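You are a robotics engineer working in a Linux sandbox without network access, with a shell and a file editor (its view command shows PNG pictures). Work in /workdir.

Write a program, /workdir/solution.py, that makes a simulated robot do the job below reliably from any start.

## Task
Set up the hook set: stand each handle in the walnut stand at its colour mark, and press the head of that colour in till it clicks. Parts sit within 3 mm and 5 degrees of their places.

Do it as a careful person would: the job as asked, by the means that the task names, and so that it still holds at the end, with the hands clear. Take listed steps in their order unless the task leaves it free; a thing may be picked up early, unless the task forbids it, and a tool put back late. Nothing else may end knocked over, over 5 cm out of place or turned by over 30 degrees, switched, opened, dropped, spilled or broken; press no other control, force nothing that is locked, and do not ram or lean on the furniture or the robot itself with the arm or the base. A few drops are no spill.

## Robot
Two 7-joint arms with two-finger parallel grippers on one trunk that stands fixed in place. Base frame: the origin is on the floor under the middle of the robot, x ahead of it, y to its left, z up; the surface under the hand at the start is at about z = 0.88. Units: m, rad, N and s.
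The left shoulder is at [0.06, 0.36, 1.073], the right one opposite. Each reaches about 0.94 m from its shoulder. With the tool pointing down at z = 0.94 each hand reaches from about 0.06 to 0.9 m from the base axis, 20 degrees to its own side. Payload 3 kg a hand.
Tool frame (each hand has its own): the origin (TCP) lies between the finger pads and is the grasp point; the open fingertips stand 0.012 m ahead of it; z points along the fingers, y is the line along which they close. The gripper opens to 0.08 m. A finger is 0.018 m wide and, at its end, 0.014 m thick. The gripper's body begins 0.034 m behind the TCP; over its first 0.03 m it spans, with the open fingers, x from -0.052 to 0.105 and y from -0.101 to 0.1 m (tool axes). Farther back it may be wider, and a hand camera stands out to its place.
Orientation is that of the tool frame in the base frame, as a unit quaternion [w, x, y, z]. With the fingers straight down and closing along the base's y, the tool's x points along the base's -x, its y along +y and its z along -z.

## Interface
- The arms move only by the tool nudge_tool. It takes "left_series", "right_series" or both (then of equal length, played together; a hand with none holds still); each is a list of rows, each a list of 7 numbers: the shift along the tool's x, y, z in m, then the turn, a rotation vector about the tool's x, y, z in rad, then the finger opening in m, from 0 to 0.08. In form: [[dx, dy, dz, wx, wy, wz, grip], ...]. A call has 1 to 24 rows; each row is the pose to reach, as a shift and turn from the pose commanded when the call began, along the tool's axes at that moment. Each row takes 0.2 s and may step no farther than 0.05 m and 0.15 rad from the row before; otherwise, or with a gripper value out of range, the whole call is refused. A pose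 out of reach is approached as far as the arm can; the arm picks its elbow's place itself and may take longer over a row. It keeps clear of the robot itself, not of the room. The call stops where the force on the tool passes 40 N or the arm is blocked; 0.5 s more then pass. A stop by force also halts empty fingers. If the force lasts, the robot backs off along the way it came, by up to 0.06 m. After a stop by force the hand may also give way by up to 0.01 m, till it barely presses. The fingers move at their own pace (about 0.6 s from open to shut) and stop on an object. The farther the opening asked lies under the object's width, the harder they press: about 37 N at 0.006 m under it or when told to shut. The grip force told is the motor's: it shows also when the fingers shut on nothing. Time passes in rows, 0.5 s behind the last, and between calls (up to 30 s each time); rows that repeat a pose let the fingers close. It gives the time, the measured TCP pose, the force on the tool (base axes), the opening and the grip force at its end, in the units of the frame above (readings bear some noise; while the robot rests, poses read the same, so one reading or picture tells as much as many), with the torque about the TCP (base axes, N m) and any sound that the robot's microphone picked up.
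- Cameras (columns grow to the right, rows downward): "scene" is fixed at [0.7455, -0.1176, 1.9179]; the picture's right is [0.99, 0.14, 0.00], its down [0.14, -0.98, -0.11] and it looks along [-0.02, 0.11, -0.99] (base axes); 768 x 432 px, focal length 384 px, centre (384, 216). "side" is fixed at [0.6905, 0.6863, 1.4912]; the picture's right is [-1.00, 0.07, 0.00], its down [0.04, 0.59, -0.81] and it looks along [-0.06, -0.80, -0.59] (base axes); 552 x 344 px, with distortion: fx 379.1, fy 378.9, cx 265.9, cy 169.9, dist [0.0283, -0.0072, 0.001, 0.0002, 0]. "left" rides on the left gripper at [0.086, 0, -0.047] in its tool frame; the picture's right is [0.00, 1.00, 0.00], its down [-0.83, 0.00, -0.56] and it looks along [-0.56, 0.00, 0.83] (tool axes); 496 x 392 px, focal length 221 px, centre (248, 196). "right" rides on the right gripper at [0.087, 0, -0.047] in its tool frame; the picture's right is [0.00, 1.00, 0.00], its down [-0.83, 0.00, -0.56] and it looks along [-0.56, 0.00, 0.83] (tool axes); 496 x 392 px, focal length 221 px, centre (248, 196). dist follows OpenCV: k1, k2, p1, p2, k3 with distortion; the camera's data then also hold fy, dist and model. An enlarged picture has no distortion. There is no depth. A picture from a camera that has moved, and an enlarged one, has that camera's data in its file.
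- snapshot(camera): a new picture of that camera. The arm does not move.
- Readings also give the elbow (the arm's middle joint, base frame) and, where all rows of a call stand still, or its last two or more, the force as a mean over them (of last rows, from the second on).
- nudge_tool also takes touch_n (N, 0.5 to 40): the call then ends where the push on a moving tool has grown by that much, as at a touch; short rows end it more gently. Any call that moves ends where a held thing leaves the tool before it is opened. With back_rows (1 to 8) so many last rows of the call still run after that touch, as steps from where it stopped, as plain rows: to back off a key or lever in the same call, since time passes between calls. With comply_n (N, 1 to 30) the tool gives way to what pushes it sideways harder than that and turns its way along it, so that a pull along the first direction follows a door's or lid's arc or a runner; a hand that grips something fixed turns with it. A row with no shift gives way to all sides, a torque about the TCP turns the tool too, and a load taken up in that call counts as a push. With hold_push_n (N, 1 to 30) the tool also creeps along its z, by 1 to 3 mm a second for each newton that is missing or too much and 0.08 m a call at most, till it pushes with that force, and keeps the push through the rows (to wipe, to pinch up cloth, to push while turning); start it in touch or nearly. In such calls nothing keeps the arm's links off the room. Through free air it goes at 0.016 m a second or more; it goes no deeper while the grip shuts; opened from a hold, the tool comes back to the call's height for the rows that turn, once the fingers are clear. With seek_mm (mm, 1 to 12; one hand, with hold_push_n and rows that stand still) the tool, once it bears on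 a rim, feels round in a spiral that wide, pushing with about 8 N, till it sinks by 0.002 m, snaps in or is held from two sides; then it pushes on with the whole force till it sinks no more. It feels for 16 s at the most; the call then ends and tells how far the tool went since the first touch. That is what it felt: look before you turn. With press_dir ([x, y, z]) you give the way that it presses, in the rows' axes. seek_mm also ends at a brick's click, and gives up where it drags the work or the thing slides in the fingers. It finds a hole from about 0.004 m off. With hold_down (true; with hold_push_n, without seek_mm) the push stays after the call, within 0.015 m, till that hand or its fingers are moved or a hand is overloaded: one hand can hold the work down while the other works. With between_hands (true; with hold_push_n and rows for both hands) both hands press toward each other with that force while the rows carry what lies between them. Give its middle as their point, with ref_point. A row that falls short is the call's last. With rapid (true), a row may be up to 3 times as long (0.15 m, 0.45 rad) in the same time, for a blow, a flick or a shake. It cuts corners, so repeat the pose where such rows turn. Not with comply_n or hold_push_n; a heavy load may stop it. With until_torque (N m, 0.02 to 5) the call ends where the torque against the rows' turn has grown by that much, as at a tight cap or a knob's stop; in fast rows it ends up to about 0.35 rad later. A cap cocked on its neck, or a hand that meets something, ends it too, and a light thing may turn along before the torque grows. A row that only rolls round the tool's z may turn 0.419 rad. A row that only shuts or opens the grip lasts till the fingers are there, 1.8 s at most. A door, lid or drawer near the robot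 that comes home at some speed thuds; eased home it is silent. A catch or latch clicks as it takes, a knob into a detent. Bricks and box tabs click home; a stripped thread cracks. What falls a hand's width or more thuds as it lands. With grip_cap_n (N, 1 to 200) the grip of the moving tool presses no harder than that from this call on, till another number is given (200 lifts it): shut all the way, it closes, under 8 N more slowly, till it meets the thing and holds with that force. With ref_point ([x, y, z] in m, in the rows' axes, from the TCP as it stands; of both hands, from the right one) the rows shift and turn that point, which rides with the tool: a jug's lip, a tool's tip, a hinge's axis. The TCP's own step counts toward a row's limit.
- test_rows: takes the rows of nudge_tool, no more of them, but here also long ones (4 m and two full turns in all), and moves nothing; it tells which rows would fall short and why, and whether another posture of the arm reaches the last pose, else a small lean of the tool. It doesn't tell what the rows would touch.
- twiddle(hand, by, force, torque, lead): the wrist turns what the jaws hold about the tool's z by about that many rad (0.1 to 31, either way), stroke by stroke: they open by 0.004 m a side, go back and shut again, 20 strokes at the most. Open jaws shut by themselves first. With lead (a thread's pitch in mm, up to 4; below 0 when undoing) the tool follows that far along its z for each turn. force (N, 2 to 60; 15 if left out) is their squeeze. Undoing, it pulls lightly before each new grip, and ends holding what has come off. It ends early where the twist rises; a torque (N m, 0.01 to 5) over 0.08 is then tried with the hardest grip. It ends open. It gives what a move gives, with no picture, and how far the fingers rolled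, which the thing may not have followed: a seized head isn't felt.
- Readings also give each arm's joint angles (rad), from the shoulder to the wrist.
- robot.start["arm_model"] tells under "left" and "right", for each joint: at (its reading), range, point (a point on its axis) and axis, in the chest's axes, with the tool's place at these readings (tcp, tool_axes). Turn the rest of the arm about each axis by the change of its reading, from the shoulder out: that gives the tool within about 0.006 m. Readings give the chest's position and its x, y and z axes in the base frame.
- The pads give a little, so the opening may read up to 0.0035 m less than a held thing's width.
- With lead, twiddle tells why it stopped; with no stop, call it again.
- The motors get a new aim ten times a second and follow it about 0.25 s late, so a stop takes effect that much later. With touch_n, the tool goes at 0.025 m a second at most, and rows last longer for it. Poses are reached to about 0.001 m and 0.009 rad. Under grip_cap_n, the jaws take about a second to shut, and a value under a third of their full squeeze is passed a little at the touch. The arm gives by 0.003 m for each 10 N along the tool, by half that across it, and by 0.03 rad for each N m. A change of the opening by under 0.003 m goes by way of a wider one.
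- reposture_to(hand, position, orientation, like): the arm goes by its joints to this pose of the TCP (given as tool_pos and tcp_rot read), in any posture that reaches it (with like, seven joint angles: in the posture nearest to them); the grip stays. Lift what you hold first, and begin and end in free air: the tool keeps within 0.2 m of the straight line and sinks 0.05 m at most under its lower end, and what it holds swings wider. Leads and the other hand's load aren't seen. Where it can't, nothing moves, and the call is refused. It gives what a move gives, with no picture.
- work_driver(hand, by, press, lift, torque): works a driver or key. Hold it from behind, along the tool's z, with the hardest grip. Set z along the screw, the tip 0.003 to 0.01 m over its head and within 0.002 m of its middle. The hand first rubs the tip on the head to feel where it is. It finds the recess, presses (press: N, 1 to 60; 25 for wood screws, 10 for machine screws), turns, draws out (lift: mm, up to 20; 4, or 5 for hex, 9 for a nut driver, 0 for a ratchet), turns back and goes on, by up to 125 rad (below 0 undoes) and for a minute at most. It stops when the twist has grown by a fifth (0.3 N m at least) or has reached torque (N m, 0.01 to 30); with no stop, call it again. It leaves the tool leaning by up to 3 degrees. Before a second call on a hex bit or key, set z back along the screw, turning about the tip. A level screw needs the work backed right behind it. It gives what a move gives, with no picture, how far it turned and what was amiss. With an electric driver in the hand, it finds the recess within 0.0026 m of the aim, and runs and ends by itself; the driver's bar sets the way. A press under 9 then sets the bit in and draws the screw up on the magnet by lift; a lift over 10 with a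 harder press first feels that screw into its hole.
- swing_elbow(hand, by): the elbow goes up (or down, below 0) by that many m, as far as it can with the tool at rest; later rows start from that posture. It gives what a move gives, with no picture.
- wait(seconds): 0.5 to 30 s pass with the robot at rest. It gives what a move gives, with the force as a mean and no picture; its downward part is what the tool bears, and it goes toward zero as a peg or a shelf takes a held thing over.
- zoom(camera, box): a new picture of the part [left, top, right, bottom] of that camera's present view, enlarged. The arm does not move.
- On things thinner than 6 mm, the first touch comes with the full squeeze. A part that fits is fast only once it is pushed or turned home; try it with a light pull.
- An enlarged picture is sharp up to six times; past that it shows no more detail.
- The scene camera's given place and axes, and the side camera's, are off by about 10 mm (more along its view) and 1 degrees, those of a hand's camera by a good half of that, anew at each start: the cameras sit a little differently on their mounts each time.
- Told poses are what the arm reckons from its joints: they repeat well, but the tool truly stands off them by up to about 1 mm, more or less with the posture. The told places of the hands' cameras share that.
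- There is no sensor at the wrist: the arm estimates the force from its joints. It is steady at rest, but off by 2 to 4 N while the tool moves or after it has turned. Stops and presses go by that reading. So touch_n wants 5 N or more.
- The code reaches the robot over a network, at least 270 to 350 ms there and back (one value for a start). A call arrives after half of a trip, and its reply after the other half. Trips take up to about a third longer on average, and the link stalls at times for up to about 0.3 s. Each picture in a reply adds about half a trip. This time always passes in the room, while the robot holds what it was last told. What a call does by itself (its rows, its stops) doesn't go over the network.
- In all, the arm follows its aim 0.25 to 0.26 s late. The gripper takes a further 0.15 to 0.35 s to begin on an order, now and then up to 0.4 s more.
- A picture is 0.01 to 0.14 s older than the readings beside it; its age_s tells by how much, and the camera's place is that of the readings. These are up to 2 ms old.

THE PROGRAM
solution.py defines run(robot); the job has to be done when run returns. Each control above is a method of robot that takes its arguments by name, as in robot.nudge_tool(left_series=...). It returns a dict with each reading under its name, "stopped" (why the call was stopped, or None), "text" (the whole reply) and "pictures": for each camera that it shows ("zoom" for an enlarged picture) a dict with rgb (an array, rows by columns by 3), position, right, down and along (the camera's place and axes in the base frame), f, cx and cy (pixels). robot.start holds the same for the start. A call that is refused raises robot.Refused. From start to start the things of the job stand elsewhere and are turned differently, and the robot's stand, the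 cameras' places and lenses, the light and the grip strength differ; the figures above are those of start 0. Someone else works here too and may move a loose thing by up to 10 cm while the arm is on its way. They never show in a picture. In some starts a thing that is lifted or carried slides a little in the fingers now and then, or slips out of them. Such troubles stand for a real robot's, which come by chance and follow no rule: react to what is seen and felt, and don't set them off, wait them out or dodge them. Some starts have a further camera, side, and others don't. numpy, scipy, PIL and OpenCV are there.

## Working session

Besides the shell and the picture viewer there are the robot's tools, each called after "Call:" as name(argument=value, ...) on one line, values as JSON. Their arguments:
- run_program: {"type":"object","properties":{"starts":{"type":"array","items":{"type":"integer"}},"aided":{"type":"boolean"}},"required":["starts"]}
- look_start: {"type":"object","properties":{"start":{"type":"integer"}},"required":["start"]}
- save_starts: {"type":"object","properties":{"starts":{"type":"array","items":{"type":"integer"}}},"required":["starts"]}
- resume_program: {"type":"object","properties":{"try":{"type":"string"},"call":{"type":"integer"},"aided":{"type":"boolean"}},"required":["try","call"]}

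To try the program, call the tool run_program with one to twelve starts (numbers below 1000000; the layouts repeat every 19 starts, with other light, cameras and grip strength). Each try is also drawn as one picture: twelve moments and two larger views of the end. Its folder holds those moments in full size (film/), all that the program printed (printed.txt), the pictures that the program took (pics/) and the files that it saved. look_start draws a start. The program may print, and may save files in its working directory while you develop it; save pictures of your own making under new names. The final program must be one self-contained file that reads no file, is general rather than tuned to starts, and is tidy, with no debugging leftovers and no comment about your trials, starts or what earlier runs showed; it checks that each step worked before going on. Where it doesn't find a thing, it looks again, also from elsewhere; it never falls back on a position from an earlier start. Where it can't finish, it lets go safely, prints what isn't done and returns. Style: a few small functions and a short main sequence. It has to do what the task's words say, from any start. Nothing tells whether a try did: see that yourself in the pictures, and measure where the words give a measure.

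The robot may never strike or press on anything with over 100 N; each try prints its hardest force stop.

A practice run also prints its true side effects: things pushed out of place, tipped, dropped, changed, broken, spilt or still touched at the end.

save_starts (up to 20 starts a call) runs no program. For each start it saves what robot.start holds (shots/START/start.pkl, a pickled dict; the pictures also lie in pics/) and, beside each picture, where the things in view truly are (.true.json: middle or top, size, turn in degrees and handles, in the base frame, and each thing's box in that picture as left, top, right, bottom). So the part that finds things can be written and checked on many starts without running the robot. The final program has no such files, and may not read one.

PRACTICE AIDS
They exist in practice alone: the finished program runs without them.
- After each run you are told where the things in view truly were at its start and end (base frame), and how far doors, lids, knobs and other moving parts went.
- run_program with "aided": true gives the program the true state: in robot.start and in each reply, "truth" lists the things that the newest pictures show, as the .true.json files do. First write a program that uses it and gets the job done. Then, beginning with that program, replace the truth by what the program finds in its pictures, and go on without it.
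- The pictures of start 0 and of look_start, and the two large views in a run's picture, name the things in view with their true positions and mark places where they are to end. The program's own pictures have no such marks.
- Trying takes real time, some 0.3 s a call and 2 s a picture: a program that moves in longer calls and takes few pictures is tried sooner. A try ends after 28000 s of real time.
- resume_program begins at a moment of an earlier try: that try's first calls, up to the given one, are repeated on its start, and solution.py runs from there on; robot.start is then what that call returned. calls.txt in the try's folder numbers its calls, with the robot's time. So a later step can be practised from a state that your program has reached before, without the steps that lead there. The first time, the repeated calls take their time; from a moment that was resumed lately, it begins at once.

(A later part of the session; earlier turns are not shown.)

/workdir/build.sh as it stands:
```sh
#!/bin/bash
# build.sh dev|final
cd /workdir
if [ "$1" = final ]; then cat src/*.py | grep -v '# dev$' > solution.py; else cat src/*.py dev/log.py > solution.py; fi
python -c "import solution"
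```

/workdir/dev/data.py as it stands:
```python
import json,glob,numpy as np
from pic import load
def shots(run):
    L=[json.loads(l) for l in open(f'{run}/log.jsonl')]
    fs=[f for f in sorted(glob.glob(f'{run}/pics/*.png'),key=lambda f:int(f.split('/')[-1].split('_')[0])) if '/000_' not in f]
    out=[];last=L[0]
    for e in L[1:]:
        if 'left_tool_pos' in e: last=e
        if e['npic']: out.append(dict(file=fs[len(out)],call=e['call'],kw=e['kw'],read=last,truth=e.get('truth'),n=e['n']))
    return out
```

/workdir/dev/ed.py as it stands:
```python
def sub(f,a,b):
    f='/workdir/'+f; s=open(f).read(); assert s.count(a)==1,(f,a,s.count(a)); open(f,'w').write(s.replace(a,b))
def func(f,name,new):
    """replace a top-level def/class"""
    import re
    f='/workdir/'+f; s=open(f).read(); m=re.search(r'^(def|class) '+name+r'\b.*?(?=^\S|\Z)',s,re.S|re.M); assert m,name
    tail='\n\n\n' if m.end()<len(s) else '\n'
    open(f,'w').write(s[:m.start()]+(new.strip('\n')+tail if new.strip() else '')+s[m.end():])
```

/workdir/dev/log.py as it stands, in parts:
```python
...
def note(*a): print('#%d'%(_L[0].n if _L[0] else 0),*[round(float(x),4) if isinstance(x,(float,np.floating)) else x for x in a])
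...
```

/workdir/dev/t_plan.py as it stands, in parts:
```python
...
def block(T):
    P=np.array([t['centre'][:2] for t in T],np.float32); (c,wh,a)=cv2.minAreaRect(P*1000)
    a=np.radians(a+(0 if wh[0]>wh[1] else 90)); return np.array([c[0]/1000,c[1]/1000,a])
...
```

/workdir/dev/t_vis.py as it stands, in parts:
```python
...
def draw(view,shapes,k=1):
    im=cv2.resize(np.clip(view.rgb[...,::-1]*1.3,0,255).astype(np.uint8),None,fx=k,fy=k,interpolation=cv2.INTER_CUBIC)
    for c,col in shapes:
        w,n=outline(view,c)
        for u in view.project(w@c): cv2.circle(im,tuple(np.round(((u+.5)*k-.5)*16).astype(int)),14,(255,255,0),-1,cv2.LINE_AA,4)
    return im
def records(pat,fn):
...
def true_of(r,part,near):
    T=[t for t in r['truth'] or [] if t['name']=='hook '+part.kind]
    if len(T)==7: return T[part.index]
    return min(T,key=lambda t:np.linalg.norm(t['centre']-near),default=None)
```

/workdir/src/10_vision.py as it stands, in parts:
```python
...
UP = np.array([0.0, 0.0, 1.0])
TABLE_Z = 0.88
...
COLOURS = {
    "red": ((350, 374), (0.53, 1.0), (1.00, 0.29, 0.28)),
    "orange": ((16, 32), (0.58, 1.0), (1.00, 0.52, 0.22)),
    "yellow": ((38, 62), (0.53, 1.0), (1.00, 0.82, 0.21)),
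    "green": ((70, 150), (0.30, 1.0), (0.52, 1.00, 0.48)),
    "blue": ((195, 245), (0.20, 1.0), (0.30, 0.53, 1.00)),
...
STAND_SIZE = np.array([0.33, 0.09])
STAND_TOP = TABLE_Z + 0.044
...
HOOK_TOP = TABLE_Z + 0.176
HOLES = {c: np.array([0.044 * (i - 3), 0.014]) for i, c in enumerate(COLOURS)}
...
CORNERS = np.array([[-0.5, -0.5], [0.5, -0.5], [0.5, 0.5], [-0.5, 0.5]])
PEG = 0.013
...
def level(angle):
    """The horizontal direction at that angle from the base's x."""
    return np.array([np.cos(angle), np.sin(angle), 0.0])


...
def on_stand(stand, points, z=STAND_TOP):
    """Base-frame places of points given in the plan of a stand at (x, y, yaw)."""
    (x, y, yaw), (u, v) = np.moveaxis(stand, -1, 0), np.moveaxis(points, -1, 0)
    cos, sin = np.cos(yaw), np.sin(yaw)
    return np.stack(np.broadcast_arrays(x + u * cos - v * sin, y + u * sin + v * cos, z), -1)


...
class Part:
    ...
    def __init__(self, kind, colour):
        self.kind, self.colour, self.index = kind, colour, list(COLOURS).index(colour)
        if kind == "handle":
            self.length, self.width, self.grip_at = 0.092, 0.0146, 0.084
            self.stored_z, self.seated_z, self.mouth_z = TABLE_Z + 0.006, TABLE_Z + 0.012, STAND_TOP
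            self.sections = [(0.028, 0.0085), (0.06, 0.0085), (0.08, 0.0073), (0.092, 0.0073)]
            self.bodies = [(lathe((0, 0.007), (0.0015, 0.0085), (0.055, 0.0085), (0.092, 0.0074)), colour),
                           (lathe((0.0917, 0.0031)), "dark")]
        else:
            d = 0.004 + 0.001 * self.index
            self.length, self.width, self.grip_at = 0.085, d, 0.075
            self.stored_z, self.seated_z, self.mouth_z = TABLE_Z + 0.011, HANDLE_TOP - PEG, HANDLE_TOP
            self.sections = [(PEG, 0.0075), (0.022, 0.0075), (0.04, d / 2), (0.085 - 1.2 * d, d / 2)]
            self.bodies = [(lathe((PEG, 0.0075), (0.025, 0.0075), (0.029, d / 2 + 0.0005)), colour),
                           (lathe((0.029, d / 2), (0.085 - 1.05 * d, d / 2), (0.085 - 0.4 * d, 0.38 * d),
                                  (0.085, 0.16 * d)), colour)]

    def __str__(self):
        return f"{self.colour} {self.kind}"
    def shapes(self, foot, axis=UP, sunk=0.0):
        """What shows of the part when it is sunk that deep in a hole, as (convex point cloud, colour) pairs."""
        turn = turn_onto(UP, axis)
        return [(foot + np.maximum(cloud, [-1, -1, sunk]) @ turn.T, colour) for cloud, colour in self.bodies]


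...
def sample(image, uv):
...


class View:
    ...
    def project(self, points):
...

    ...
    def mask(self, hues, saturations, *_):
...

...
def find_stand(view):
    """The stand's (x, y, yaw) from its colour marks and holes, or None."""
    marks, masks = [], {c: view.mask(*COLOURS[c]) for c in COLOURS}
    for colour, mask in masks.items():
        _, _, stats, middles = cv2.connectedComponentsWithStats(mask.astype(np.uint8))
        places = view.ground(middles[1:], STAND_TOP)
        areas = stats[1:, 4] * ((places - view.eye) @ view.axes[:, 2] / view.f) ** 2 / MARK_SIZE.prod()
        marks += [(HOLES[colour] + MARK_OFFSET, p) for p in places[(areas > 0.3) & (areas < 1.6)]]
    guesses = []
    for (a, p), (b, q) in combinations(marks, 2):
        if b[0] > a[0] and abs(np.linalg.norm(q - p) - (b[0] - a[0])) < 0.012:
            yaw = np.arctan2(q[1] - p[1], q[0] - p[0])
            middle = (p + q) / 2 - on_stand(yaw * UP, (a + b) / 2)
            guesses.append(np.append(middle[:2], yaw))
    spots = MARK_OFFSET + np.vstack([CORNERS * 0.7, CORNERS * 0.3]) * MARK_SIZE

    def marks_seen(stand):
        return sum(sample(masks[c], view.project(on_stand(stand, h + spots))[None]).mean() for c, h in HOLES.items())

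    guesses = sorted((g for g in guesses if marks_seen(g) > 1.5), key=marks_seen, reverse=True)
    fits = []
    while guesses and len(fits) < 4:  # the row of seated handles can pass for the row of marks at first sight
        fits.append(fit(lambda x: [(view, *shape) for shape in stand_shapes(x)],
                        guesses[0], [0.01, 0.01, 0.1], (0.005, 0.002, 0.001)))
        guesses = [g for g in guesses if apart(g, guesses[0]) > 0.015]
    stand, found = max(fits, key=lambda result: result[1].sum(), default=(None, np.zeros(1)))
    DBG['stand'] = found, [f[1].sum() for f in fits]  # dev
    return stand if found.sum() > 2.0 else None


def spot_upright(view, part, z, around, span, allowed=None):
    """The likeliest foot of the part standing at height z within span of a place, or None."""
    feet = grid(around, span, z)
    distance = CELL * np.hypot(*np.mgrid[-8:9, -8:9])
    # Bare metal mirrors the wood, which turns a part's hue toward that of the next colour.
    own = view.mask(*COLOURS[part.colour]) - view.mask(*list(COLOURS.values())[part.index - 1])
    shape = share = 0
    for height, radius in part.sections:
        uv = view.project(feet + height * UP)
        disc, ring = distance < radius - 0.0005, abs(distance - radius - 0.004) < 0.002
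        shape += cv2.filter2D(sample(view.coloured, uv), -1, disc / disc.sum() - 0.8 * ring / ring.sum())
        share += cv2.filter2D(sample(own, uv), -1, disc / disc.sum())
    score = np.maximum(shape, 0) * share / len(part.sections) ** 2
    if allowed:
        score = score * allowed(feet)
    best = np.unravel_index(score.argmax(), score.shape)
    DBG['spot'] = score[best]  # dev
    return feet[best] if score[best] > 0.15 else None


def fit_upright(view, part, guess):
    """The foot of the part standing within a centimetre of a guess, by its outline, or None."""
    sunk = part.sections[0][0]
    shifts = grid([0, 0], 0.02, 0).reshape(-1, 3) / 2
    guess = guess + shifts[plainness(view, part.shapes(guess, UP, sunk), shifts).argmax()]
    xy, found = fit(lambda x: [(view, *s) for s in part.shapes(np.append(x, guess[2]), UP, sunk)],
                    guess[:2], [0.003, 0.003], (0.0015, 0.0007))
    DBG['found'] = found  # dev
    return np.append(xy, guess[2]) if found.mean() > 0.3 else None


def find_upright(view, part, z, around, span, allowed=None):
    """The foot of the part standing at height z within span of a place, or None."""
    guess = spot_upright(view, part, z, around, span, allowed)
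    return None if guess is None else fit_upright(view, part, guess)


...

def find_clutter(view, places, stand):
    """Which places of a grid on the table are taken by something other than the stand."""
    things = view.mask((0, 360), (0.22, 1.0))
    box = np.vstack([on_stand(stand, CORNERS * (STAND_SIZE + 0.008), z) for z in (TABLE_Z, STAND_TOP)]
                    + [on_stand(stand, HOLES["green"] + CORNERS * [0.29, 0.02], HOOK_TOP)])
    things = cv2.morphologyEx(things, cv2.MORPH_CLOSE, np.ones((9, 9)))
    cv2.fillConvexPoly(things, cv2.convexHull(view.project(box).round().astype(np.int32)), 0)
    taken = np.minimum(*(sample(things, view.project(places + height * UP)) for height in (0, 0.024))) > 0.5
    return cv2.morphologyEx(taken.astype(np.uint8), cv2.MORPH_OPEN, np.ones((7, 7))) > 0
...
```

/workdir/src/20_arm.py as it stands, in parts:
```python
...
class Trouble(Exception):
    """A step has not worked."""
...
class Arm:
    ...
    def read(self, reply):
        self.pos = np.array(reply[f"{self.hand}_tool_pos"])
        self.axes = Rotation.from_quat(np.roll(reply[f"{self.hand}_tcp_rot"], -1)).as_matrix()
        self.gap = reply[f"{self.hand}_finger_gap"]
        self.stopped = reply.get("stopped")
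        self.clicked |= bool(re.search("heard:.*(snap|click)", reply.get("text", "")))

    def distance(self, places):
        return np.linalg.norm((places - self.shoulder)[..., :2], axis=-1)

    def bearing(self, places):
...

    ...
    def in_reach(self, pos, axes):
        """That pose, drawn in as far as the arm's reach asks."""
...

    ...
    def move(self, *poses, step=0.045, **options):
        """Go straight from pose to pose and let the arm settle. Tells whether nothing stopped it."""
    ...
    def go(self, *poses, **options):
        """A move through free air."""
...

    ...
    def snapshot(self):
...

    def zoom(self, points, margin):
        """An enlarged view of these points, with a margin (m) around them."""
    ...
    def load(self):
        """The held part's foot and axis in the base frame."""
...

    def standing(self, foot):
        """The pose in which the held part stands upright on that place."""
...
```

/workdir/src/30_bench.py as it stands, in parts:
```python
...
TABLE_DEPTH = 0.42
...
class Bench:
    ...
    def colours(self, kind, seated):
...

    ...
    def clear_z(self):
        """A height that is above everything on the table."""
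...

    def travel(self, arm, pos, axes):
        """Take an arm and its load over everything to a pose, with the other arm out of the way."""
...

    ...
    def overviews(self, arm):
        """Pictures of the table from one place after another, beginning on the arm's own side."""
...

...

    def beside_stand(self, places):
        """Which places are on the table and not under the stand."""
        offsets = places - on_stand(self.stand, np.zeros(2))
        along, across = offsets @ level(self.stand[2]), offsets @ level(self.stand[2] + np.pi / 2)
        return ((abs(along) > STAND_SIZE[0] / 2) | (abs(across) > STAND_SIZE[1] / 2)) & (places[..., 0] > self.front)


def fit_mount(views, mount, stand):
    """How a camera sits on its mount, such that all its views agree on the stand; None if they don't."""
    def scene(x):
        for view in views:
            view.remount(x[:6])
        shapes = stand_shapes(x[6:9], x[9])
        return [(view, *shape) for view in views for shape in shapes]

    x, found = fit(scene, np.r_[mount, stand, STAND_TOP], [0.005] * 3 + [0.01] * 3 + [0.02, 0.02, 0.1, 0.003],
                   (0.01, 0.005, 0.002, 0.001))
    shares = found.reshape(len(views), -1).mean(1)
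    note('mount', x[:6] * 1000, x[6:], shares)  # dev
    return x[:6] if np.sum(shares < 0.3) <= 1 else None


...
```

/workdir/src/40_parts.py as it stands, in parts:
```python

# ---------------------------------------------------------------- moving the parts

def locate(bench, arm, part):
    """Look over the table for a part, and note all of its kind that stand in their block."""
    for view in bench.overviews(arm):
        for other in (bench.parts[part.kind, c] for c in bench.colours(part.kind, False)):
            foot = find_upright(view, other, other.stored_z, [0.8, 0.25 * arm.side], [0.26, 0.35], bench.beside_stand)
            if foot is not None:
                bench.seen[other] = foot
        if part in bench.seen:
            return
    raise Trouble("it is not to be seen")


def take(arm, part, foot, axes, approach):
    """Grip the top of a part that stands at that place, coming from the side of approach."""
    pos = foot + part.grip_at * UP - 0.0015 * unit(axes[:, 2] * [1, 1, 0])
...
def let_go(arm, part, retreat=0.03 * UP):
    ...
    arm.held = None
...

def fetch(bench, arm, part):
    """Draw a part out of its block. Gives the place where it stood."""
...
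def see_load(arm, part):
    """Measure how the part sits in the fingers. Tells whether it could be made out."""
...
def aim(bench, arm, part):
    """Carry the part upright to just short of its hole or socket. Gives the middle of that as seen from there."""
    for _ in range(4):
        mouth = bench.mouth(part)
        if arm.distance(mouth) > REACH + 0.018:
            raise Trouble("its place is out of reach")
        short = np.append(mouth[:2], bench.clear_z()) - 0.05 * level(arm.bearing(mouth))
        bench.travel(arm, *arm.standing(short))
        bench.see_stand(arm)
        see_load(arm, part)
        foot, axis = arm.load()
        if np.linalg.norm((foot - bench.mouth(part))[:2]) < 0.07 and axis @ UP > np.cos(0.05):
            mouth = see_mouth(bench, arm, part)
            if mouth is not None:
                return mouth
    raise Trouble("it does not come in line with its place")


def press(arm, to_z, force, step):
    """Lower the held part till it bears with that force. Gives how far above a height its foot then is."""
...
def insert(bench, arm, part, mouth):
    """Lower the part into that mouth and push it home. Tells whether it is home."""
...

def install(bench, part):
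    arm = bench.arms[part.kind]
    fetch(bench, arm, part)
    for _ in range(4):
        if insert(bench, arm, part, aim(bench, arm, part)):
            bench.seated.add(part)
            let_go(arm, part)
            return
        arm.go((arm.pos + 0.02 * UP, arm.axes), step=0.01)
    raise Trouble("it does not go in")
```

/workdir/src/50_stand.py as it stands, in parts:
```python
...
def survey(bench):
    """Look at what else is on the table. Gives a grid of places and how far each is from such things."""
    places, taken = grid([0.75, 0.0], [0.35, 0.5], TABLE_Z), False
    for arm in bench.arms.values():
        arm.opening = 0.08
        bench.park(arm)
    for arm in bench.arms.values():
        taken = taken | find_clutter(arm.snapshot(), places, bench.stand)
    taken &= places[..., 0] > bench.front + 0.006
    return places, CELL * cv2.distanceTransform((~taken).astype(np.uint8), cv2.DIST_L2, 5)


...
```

```bash
cd /workdir && sed -i 's/return stand if found.sum() > 2.0 else None/return stand if found.sum() > 3.3 else None/' src/10_vision.py && ./build.sh dev && cat > dev/t_loc.py <<'E'
from t_vis import *
ims=[];E=[]
for r in records(sys.argv[1],'find_upright'):
    p,z,ar,span=r['args'][:4]
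    if not np.ndim(span): continue
    f=r['res']; T=[t for t in r['truth'] or [] if t['name']=='hook '+p.kind and t['centre'][2]<.935]
    d=min([np.linalg.norm((f-t['centre'])[:2]) for t in T],default=1) if f is not None else None
    if f is None or d>.006:
        print(r['id'],p,f,d)
        if f is not None: ims.append(draw(r['view'],p.shapes(f),1))
    else: E.append(d)
print(len(E))
if ims: cv2.imwrite('/tmp/a.png',np.hstack(ims[:3]))
E
cd dev; python t_loc.py '01[123]*' | cut -c1-200
```

```text
011_start2#163 yellow head [ 0.6985 -0.1962  0.891 ] 0.006318821451234305
011_start4#149 yellow head [0.6583 0.0275 0.891 ] 0.22431926749346567
012_start7#163 blue head None None
012_start7#163 pink head [ 0.6734 -0.2241  0.891 ] 0.010112502279423714
012_start7#167 green head None None
012_start7#167 blue head None None
012_start7#167 pink head None None
012_start7#169 yellow head None None
012_start7#169 blue head None None
013_start1#222 green head [ 0.8318 -0.2454  0.891 ] 0.0072241940700620445
013_start1#222 blue head None None
013_start1#258 green head [ 0.8313 -0.2451  0.891 ] 0.006784026194267489
013_start1#258 blue head None None
013_start1#260 yellow head None None
013_start1#260 blue head None None
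013_start1#262 red head None None
013_start11#211 green head [ 0.8504 -0.1614  0.891 ] 0.007454460023204514
013_start11#211 blue head None None
013_start11#311 blue head None None
013_start11#311 pink head [ 0.8103 -0.141   0.891 ] 0.01019866352585642
013_start12#188 green head [ 0.7128 -0.147   0.891 ] 0.007600711747871294
013_start12#188 blue head None None
013_start12#188 purple head [ 0.8371 -0.0029  0.891 ] 0.18692574893306835
013_start12#209 blue head None None
013_start12#209 purple head [ 0.8375 -0.0028  0.891 ] 0.18728898411146627
013_start12#213 blue head None None
013_start12#232 green head [ 0.7107 -0.1478  0.891 ] 0.007812432000487957
013_start13#189 pink head [ 0.6886 -0.1807  0.891 ] 0.00635048517289968
013_start15#204 blue head None None
013_start15#204 pink head [ 0.6804 -0.2635  0.891 ] 0.009665179761448829
013_start15#291 pink head None None
298
```

View /tmp/a.png

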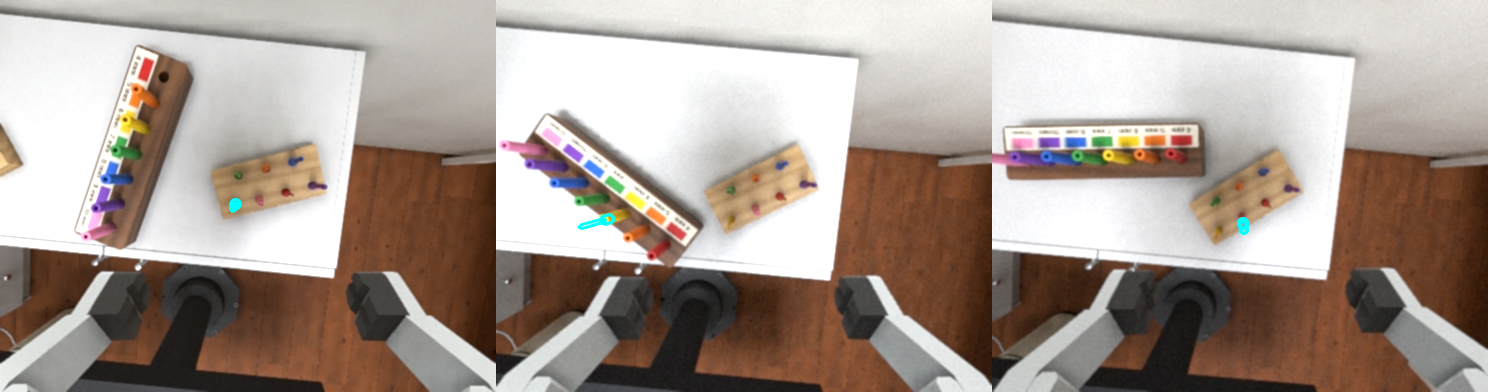

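```bash
cd /workdir && python - <<'E'
import json,glob,numpy as np
from PIL import Image
np.set_printoptions(precision=1,suppress=True,linewidth=200)
for run in sorted(glob.glob('runs/01[23]*')):
    L=[json.loads(l) for l in open(run+'/log.jsonl')]
    a=[e['right_wrist_force'][2] for e in L if e['kw'].get('touch_n')==7]
    b=[e['right_wrist_force'][2] for e in L if e['kw'].get('touch_n')==20]
    c=[e['left_wrist_force'][2] for e in L if e['kw'].get('touch_n')==8 and 'left_series' in e['kw'] and e['stopped']]
    s=sum(any('snap' in x for x in e['extra']) for e in L if e['kw'].get('touch_n')==7)
    print(run[-11:],np.array(a),np.array(b),np.array(c),s)
print({Image.open(f).size for f in glob.glob('runs/013_start9/pics/*zoom*.png')[:8]})
E
grep -h 'press 7' runs/013*/printed.txt | awk '{print $4}' | sort -n | sed -n '1,3p;$p' | xargs;  grep -h 'press 8' runs/013*/printed.txt | awk '{print $4}' | sort -n | sed -n '1,4p;68,$p' | xargs; grep -h 'press 20' runs/013*/printed.txt | awk '{print $4}' | sort -n | sed -n '1,4p;68,$p' | xargs
```

```text
012_start10 [ 0.3  0.7  0.5  0.7  1.2 -0.5  1.4] [ 1.9  2.4 -0.3  1.   1.8  1.4  2.3] [1.2 0.5 1.2 0.8 1.1 1.2 2.1] 0
/012_start6 [ 1.   0.8  1.2  0.2  2.2  1.  -0.3] [-0.3  1.8  1.9  2.4  2.3  2.7  3.3] [ 0.9 -0.1 -0.3 -0.6  3.   1.2  0.   1.8  0.5] 0
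/012_start7 [-0.3  1.1 -0.4  0.7  0.8 -1. ] [ 2.1  1.3  1.4 -1.   1.   2.7] [-1.7 -0.6  2.4 -1.2 -0.9  1.1  0.1] 0
/013_start1 [ 0.6  0.3 -1.  -0.7 -0.8  0.7  0.8] [ 0.6  3.   1.5 -0.3  4.2  1.   0.7] [-0.2 -0.8  1.9  0.6  0.2  0.1 -0.1  0.4  0.7] 0
013_start11 [-0.1  1.1  0.6  0.2  0.   0.   0.1] [1.2 2.  3.1 3.  4.  1.7 1.3] [-1.   2.  -1.   0.6  3.4 -0.5 -0.8  0.1] 0
013_start12 [-1.   0.1  2.1  0.3 -0.2  1.2  1.5] [1.1 1.2 0.  2.5 1.6 1.2 0.9] [-0.9  1.7  1.  -0.2  0.5  0.8  3. ] 0
013_start13 [ 2.3 -0.5 -0.4 -0.5 -0.9  0.3 -0.1] [1.7 2.9 0.8 1.5 1.2 0.6 2.3] [ 2.   0.3  2.4  0.5  0.3 -0.5  1.2] 0
013_start14 [ 1.   0.2  1.2  0.3  1.3 -1.   1.8] [2.5 2.6 1.6 4.3 0.4 3.1 2.7] [ 0.   0.1  0.6 -0.6 -1.8 -0.7  0.   2.4] 0
013_start15 [ 0.6  0.2  0.6  0.2 -0.3  0.6 -0.4] [1.9 1.4 2.4 1.9 1.7 2.4 0.9] [0.5 0.3 0.9 1.3 2.1 0.3 1.1] 0
013_start16 [-0.4  2.5  0.7  0.6  0.4  1.   1.4] [3.5 1.  1.1 1.1 2.1 0.9 2.4] [ 2.2  2.5 -1.3  1.8 -0.1  1.   1.3] 0
013_start17 [-1.9 -0.1  0.   0.5  0.1  0.5  0.3] [ 4.7 -0.9  1.5  2.3  2.7  2.1 -0.1] [ 0.2  0.5 -1.4 -1.3  0.3 -0.4  0.4] 0
013_start18 [-0.2  1.  -0.5  0.1  1.   0.6  1.2] [1.5 2.2 1.7 3.2 2.8 2.5 2.6] [1.7 1.2 0.  0.7 2.1 1.3 1.6 0.9] 0
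/013_start9 [ 0.1  0.6  0.9  1.1  0.2  1.1 -1. ] [ 1.5  2.8  2.7  2.8  0.4 -0.5  4.2] [-2.1  1.4  1.2 -0.2  0.5  1.6  0.8  2.1  1.2] 0
{(496, 392)}
3.9886 4.0025 4.0057 5.499
-0.3916 -0.3865 -0.3856 -0.2998 1.024 1.0518 1.2879 29.0082 29.725 31.6379 31.8075 31.8319 31.9064 32.1102
-1.5132 -0.6941 -0.5032 -0.499 0.1975 0.2577 0.3204
```

```bash
cd /workdir && for s in 1 14 18; do echo == $s; grep 'mount' runs/013_start$s/printed.txt | cut -c1-200; grep -B2 -A3 'press 8 [23][0-9]\.' runs/013_start$s/printed.txt | cut -c1-200; done; cat > dev/t_miss.py <<'E'
"""true offset of the held foot from the true hole before each press"""
from t_vis import *
import re
for run in sorted(glob.glob('/workdir/runs/'+sys.argv[1])):
    name=run.split('/')[-1]; ST={r['src'][0]:r for r in records(name,'find_stand')}; out=[]
    for r in records(name,'find_held'):
        p=r['args'][0]; s=ST.get(r['src'][0]-1)
        if p.kind!='handle' or r['res'] is None or s is None or s['res'] is None: continue
        t=true_of(r,p,r['res'][0]+.045*UP); T=[x for x in s['truth'] if 'walnut' in x['name']][0]
        ts=np.array([*T['centre'][:2],np.radians(T['yaw'])])
        out.append(np.r_[(r['res'][0]+r['res'][1]*.046-t['centre'])[:2],(on_stand(s['res'],HOLES[p.colour])-on_stand(ts,HOLES[p.colour]))[:2]]*1000)
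    out=np.array(out); print(name,'held err',np.median(out[:,:2],0).round(1),'net',' '.join('(%.1f %.1f)'%tuple(o[2:]-o[:2]) for o in out))
E
cd dev; python t_miss.py '013*'
```

```text
== 1
#16 mount [ -1.1187   0.0948 -12.4757   1.3534   5.1985  10.0575] [ 0.8607 -0.0578 -0.0006  0.9238] [0.8839 0.7946 0.8274 0.8318 0.7664 0.7455]
#32 mount [-1.8398 -1.784  -2.8599 -0.0879 -4.8825  1.0331] [ 0.8615 -0.0568  0.0033  0.9247] [0.7411 0.7693 0.6905 0.7128 0.5268 0.567 ]
#59 held orange handle [ 0.0171 -0.657   0.008  -4.0281 -0.809 ] [0.5417 0.9583] 1.3521
#63 over [ 1.1064 -0.9766  8.2238]
#64 press 8 29.0082 True False
#68 held orange handle [-0.2489  0.333   0.0072 -2.6726  0.7645] [0.5208 0.9792] 0.6944
#71 over [ 0.109 -0.086  8.435]
#72 press 8 -0.0694 True False
--
#114 held blue handle [ 0.5669 -0.8213  0.0139 -1.3294 -1.7887] [0.3542 0.9792] 1.7574
#118 over [ 0.6483 -0.8601  8.2292]
#119 press 8 29.725 True False
#123 held blue handle [-0.4377  0.6576  0.0153 -6.2491 -1.9283] [0.3542 0.875 ] 1.8597
#126 over [-0.1516  0.3241  7.7438]
#127 press 8 0.0438 True False
== 14
#16 mount [ 2.1569 -4.0881  0.9681  6.7121  2.9828 -9.313 ] [ 0.7607 -0.0249 -0.7028  0.9244] [0.8839 0.7827 0.8765 0.9003 0.9137 0.7545]
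#32 mount [ 5.3673 -3.0602  7.855  -5.7368  4.8401  0.0334] [ 0.7602 -0.0249 -0.7055  0.9242] [0.7649 0.7321 0.689  0.7247 0.6935 0.5565]
#105 held red handle [  0.0072  -0.5357  -0.0042 -26.7289  15.4779] [0.2708 1.    ] -1.5554
#109 over [ 0.4654 -0.0686  7.7333]
#110 press 8 31.8319 True False
#114 held red handle [ 0.0244  0.1377 -0.0054 22.0307 -1.9652] [0.2292 1.    ] -0.7555
#117 over [-0.0632 -0.0701  7.3971]
#118 press 8 0.3998 True False
== 18
#16 mount [-4.4561 -5.725  -0.9237 -1.1778 -2.396  -1.793 ] [0.797  0.0281 2.067  0.9248] [0.9777 0.9881 0.9732 0.9688 0.9836 0.9747]
#32 mount [-2.5595  1.0884 -3.8101 -2.5925  2.9101 -1.7961] [0.7976 0.0295 2.0678 0.925 ] [0.9241 0.9926 0.7455 0.9568 0.9807 0.9881]
#107 held purple handle [-1.2507 -0.72    0.0059 32.3874 -9.0812] [0.6875 0.9583] 0.4498
#111 over [-0.4338  0.3877  8.5379]
#112 press 8 31.6379 True False
#116 held purple handle [-0.7597  0.4351  0.0185 31.7194  1.3684] [0.7292 0.9792] 0.9263
#119 over [-0.004  -0.0886  8.2494]
#120 press 8 -0.0506 True False
013_start1 held err [0.8 0.4] net (1.0 -0.8) (0.7 -1.5) (0.8 -0.3) (1.2 -0.4) (-0.0 -1.5) (0.5 -1.8) (0.7 -1.4) (0.0 -1.0) (-0.0 -1.2)
013_start11 held err [-0.5 -0. ] net (-0.8 0.9) (-1.1 1.4) (-0.9 0.7) (-0.0 0.4) (-0.1 0.1) (-0.6 0.2) (-6.8 -32.2) (-0.2 1.2)
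013_start12 held err [-0.3 -0.6] net (-0.7 -0.9) (-0.6 -1.2) (-0.1 -1.0) (0.3 -1.7) (0.6 -1.6) (0.8 -0.6) (-0.3 -1.7)
013_start13 held err [-0.5 -0.8] net (1.2 -0.8) (0.9 -0.3) (1.2 0.0) (0.6 0.2) (0.4 -0.1) (0.9 0.4) (0.2 0.8)
013_start14 held err [ 0.4 -0.3] net (-0.5 -1.0) (0.3 -0.7) (-0.1 -0.2) (0.1 -0.5) (0.6 -1.6) (-0.2 -1.0) (0.4 0.4) (0.2 0.5)
013_start15 held err [-1.   0.5] net (0.3 0.4) (0.7 -0.4) (0.5 -0.1) (0.5 0.2) (-0.3 0.4) (0.1 0.5) (0.2 0.1)
013_start16 held err [-0.6  0.1] net (0.4 -1.2) (1.0 -0.6) (1.4 -0.2) (-0.8 0.8) (-0.3 0.4) (0.6 0.1) (-0.1 -0.3)
013_start17 held err [-1.2 -0.3] net (-0.2 0.3) (0.2 -0.2) (0.2 -0.6) (0.9 -0.5) (0.6 -0.8) (1.2 -0.4) (-0.8 0.4)
013_start18 held err [0.7 0.4] net (0.3 0.8) (0.3 0.3) (-0.0 0.1) (0.2 -0.8) (-0.6 -0.7) (0.0 -0.0) (-0.8 -0.6) (-0.4 -0.3)
013_start9 held err [ 0.5 -0.1] net (-0.7 -0.8) (-0.6 0.1) (-0.4 0.1) (0.4 0.0) (0.4 0.1) (8.8 38.2) (-0.3 -1.3) (19.7 24.5) (0.3 -1.0)
```

```bash
cd /workdir && python - <<'E'
import sys; sys.path.insert(0,'dev')
from ed import *
V='src/10_vision.py'
func(V,'find_clutter','''
def without_stand(view, stand):
    """That view with the stand and its hooks painted out."""
    box = np.vstack([on_stand(stand, CORNERS * (STAND_SIZE + 0.008), z) for z in (TABLE_Z, STAND_TOP)]
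                    + [on_stand(stand, HOLES["green"] + CORNERS * [0.29, 0.02], HOOK_TOP)])
    cv2.fillConvexPoly(view.rgb, cv2.convexHull(view.project(box).round().astype(np.int32)), (200, 200, 200))
    return view


def find_clutter(view, places):
    """Which places of a grid on the table are taken by something."""
    things = cv2.morphologyEx(view.mask((0, 360), (0.22, 1.0)), cv2.MORPH_CLOSE, np.ones((9, 9)))
    taken = np.minimum(*(sample(things, view.project(places + height * UP)) for height in (0, 0.024))) > 0.5
    return cv2.morphologyEx(taken.astype(np.uint8), cv2.MORPH_OPEN, np.ones((7, 7))) > 0
''')
sub('src/50_stand.py','find_clutter(arm.snapshot(), places, bench.stand)','find_clutter(without_stand(arm.snapshot(), bench.stand), places)')
sub(V,'def spot_upright(view, part, z, around, span, allowed=None):','def spot_upright(view, part, z, around, span):')
sub(V,'''    if allowed:
        score = score * allowed(feet)
''','')
sub(V,'def find_upright(view, part, z, around, span, allowed=None):','def find_upright(view, part, z, around, span):')
sub(V,'around, span, allowed)','around, span)')
s=open('src/30_bench.py').read(); i=s.index('\n    def beside_stand'); j=s.index('\n\ndef fit_mount'); open('src/30_bench.py','w').write(s[:i]+s[j:])
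sub('src/20_arm.py','''reply.get("text", "")))
''','''reply.get("text", "")))
        if self.held and (self.gap < 0.0015 or "left the tool" in (self.stopped or "")):
            self.held = None
            raise Trouble("it slipped out of the fingers")
''')
P='src/40_parts.py'
func(P,'locate','''
def locate(bench, arm, part):
    """Look over the table for a part, and note all of its kind that stand in their block."""
    for view in bench.overviews(arm):
        middle = np.array([bench.front + TABLE_DEPTH / 2, view.eye[1] + 0.05 * arm.side, TABLE_Z])
        view = without_stand(arm.zoom([middle], 0.19), bench.stand)
        for other in (bench.parts[part.kind, c] for c in bench.colours(part.kind, False)):
            foot = find_upright(view, other, other.stored_z, middle, 0.19)
            if foot is not None:
                bench.seen[other] = foot
        if part in bench.seen:
            return
    raise Trouble("it is not to be seen")
''')
sub(P,'''    for _ in range(4):
        mouth = bench.mouth(part)
''','''    for swing in (0.0, 0.9, -0.9, 0.0):
        mouth = bench.mouth(part)
''')
sub(P,'0.05 * level(arm.bearing(mouth))','0.05 * level(arm.bearing(mouth) + swing)')
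func(P,'insert','''
def hover(bench, arm, mouth):
    """Bring the held part down, upright, to just over a mouth."""
    pos, axes = arm.standing(mouth + 0.008 * UP)
    bench.travel(arm, pos + (bench.clear_z() - mouth[2] - 0.008) * UP, axes)
    arm.go(arm.in_reach(pos + 0.025 * UP, axes), step=0.02)
    free = arm.move((pos, axes), step=0.005, touch_n=8)
    for _ in range(3):
        if free and np.linalg.norm((arm.pos - pos)[:2]) > 0.0005:
            free = arm.move((pos, axes))
    note('over', (arm.load()[0] - mouth) * 1000)  # dev
    return free


def push_home(arm, part):
    """Push the held part into the mouth under it. Tells whether it is home."""
    if part.kind == "handle":
        return abs(press(arm, part.seated_z, 8, 0.004)) < 0.005
    arm.clicked = False
    if abs(press(arm, part.seated_z, 7, 0.002)) < PEG - 0.003:
        for force in (20, 30):
            if not arm.clicked:
                press(arm, part.seated_z, force, 0.003)
    return arm.clicked


def put_away(bench, arm, part, foot):
    """Stand the held part in its block again, where its foot was."""
    bench.travel(arm, *arm.standing(np.append(foot[:2], bench.clear_z())))
    see_load(arm, part)
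    for miss in MISSES:
        if hover(bench, arm, foot + part.sunk * UP + miss) and press(arm, foot[2], 7, 0.003) < 0.005:
            break
    let_go(arm, part)
''')
func(P,'install','''
def install(bench, part):
    """Take a part from its block to its place, or else back again."""
    arm = bench.arms[part.kind]
    stored = fetch(bench, arm, part)
    try:
        for miss in MISSES:
            if hover(bench, arm, aim(bench, arm, part) + miss) and push_home(arm, part):
                bench.seated.add(part)
                return let_go(arm, part)
            arm.go((arm.pos + 0.02 * UP, arm.axes), step=0.01)
        raise Trouble("it does not go in")
    finally:
        if arm.held:
            put_away(bench, arm, part, stored)
''')
sub(P,'''moving the parts

''','''moving the parts

MISSES = 0.0015 * np.array([[0, 0, 0], [0, 0, 0], [0, 1, 0], [0, -1, 0], [1, 0, 0], [-1, 0, 0]])  # allowed for, try by try


''')
sub(V,'''(0.085, 0.16 * d)), colour)]
''','''(0.085, 0.16 * d)), colour)]
        self.sunk = self.sections[0][0]  # in its block
''')
sub(V,'''    sunk = part.sections[0][0]
''','')
sub(V,'part.shapes(guess, UP, sunk)','part.shapes(guess, UP, part.sunk)')
sub(V,'guess[2]), UP, sunk)]','guess[2]), UP, part.sunk)]')
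E
./build.sh dev; sed -i 's/    if not np.ndim(span): continue//' dev/t_loc.py; grep -h block shots/0/*scene*.true.json shots/0/pics/*scene*.true.json 2>/dev/null | head -3; python - <<'E'
import json,glob
for f in glob.glob('/workdir/shots/0/**/*.true.json',recursive=True)[:1]:
    d=json.load(open(f)); d=d if isinstance(d,list) else d.get('things',d)
    for t in d:
        if 'block' in t['name']: print(t)
E
```

```text
{"time_s": 0.0, "things": [{"name": "walnut hook stand", "centre": [0.792, -0.062, 0.902], "size": [0.33, 0.09, 0.044], "yaw": -62.0, "tilt": 0, "foot_top_z": [0.88, 0.924], "box": [371, 166, 447, 297]}, {"name": "hook handle", "centre": [0.707, 0.315, 0.932], "size": [0.017, 0.017, 0.092], "yaw": -57.0, "tilt": 0, "foot_top_z": [0.886, 0.978], "box": [393, 73, 400, 91]}, {"name": "hook handle", "centre": [0.68, 0.268, 0.932], "size": [0.017, 0.017, 0.092], "yaw": -57.0, "tilt": 0, "foot_top_z": [0.886, 0.978], "box": [381, 90, 387, 106]}, {"name": "hook handle", "centre": [0.76, 0.234, 0.932], "size": [0.017, 0.017, 0.092], "yaw": -57.0, "tilt": 0, "foot_top_z": [0.886, 0.978], "box": [409, 107, 417, 123]}, {"name": "hook handle", "centre": [0.733, 0.188, 0.932], "size": [0.017, 0.017, 0.092], "yaw": -57.0, "tilt": 0, "foot_top_z": [0.886, 0.978], "box": [396, 123, 403, 138]}, {"name": "hook handle", "centre": [0.654, 0.308, 0.932], "size": [0.017, 0.017, 0.092], "yaw": -57.0, "tilt": 0, "foot_top_z": [0.886, 0.978], "box": [373, 73, 380, 91]}, {"name": "hook handle", "centre": [0.734, 0.274, 0.932], "size": [0.017, 0.017, 0.092], "yaw": -57.0, "tilt": 0, "foot_top_z": [0.886, 0.978], "box": [401, 90, 408, 107]}, {"name": "hook handle", "centre": [0.707, 0.228, 0.932], "size": [0.017, 0.017, 0.092], "yaw": -57.0, "tilt": 0, "foot_top_z": [0.886, 0.978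], "box": [389, 107, 395, 122]}, {"name": "hook head", "centre": [0.786, -0.371, 0.933], "size": [0.015, 0.015, 0.085], "yaw": -89.0, "tilt": 0, "foot_top_z": [0.891, 0.976], "box": [387, 347, 393, 359]}, {"name": "hook head", "centre": [0.834, -0.346, 0.933], "size": [0.015, 0.015, 0.085], "yaw": -89.0, "tilt": 0, "foot_top_z": [0.891, 0.976], "box": [407, 340, 413, 351]}, {"name": "hook head", "centre": [0.785, -0.275, 0.933], "size": [0.015, 0.015, 0.085], "yaw": -89.0, "tilt": 0, "foot_top_z": [0.891, 0.976], "box": [392, 309, 398, 318]}, {"name": "hook head", "centre": [0.833, -0.298, 0.933], "size": [0.015, 0.015, 0.085], "yaw": -89.0, "tilt": 0, "foot_top_z": [0.891, 0.976], "box": [409, 321, 415, 331]}, {"name": "hook head", "centre": [0.834, -0.394, 0.933], "size": [0.015, 0.015, 0.085], "yaw": -89.0, "tilt": 0, "foot_top_z": [0.891, 0.976], "box": [404, 360, 410, 373]}, {"name": "hook head", "centre": [0.787, -0.419, 0.933], "size": [0.015, 0.015, 0.085], "yaw": -89.0, "tilt": 0, "foot_top_z": [0.891, 0.976], "box": [384, 367, 390, 380]}, {"name": "hook head", "centre": [0.785, -0.323, 0.933], "size": [0.015, 0.015, 0.085], "yaw": -89.0, "tilt": 0, "foot_top_z": [0.891, 0.976], "box": [389, 328, 395, 339]}, {"name": "handle block", "centre": [0.714, 0.261, 0.895], "size": [0.19, 0.09, 0.03], "yaw": -57.0, "tilt": 0, "foot_top_z": [0.88, 0.91], "box": [366, 70, 426, 148]}]}
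{'name': 'handle block', 'centre': [0.714, 0.261, 0.895], 'size': [0.19, 0.09, 0.03], 'yaw': -57.0, 'tilt': 0, 'foot_top_z': [0.88, 0.91], 'box': [191, 255, 291, 350]}
```

```bash
cd /workdir && cat > dev/t_clear.py <<'E'
"""least clearance of the right gripper's body from seated parts while taking heads"""
from t_vis import *
def gapbox(P,lo,hi):
    d=np.maximum(np.array(lo)-P,P-np.array(hi)); return np.where(d.max(1)>0,np.linalg.norm(np.maximum(d,0),axis=1),d.max(1)).min()
for run in sorted(glob.glob('/workdir/runs/'+sys.argv[1])):
    L=[json.loads(l) for l in open(run+'/log.jsonl')]; st=None; out=[]; hooks=[]
    order=[l.split()[2] for l in open(run+'/printed.txt') if ' take ' in l and 'head' in l and 'None' not in l]
    g=1
    for e in L:
        for t in e.get('truth') or []:
            if 'walnut' in t['name'] and e['npic']: st=np.array([*t['centre'][:2],np.radians(t['yaw'])])
        if 'right_tool_pos' not in e: continue
        p,R=tool_pose(e,'right')
        if e['right_finger_gap']<.011 and g>.012 and p[2]<.97:
            P=np.array([on_stand(st,HOLES[c],z) for c in COLOURS for z in (np.linspace(.95,1.056,20) if c in hooks else [.984])])
            Q=(P-p)@R; out.append('%d/%d'%(1000*gapbox(Q,[-.052,-.104,-.1],[.105,.104,-.034]),1000*gapbox(Q,[-.032,-.104,-.1],[.032,.104,-.037]))); hooks.append(order[len(hooks)])
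        g=e['right_finger_gap']
    print(run[-11:],*out)
E
cd dev; python t_clear.py '01[123]*'
```

```text
/011_start1 166/166 254/256 237/238
/011_start2 105/116 81/91 41/80 124/146 171/192 92/119
/011_start3 129/151 92/103 90/132 64/85 157/186 202/234 146/204
/011_start4 60/60 141/147 114/124 49/51 59/65 91/91 132/132
/011_start5
/011_start6
/011_start7
/011_start8 201/208 163/167 114/152 118/143 222/226 255/266 157/189
012_start10 94/116 71/76 59/79 41/46 114/118 136/152 61/92
/012_start6 151/202 195/241 152/191 104/149 122/180 122/169 164/220
/012_start7 76/110 91/95 46/48 60/80 89/131 48/58 69/89
/013_start1 36/47 98/109 107/123 56/69 74/83 155/156 174/174
013_start11 85/101 65/81 52/70 104/112 180/185 164/170 87/99
013_start12 77/91 151/172 106/137 66/68 48/51 89/112 111/133
013_start13 47/47 129/136 103/114 14/29 55/70 65/66 107/108
013_start14 105/125 186/205 172/177 76/85 35/83 123/131 136/163
013_start15 42/43 34/36 18/21 34/34 121/123 146/146 55/56
013_start16 76/96 144/174 139/148 51/57 0/60 93/102 95/131
013_start17 43/56 28/42 -6/0 45/46 128/131 165/166 84/85
013_start18 81/112 160/188 145/155 63/71 64/87 102/112 117/148
/013_start9 93/113 171/190 156/161 59/69 21/80 107/114 120/148
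```

```bash
cd /workdir && ls runs/013_start17/film; python - <<'E'
import cv2,glob
a=cv2.imread('runs/012_start7/pics/275_scene.png')[60:290,440:680]
b=cv2.imread('start0/pics/000_side.png')
a=cv2.resize(a,None,fx=2.6,fy=2.6,interpolation=cv2.INTER_CUBIC); b=cv2.resize(b,(int(552*a.shape[0]/344),a.shape[0]),interpolation=cv2.INTER_CUBIC)
import numpy as np
cv2.imwrite('/tmp/a.png',np.hstack([a,b]))
E
```

```text
00_0s.png
01_25s.png
02_51s.png
03_92s.png
04_120s.png
05_150s.png
06_190s.png
07_239s.png
08_299s.png
09_418s.png
10_518s.png
11_627s.png
```

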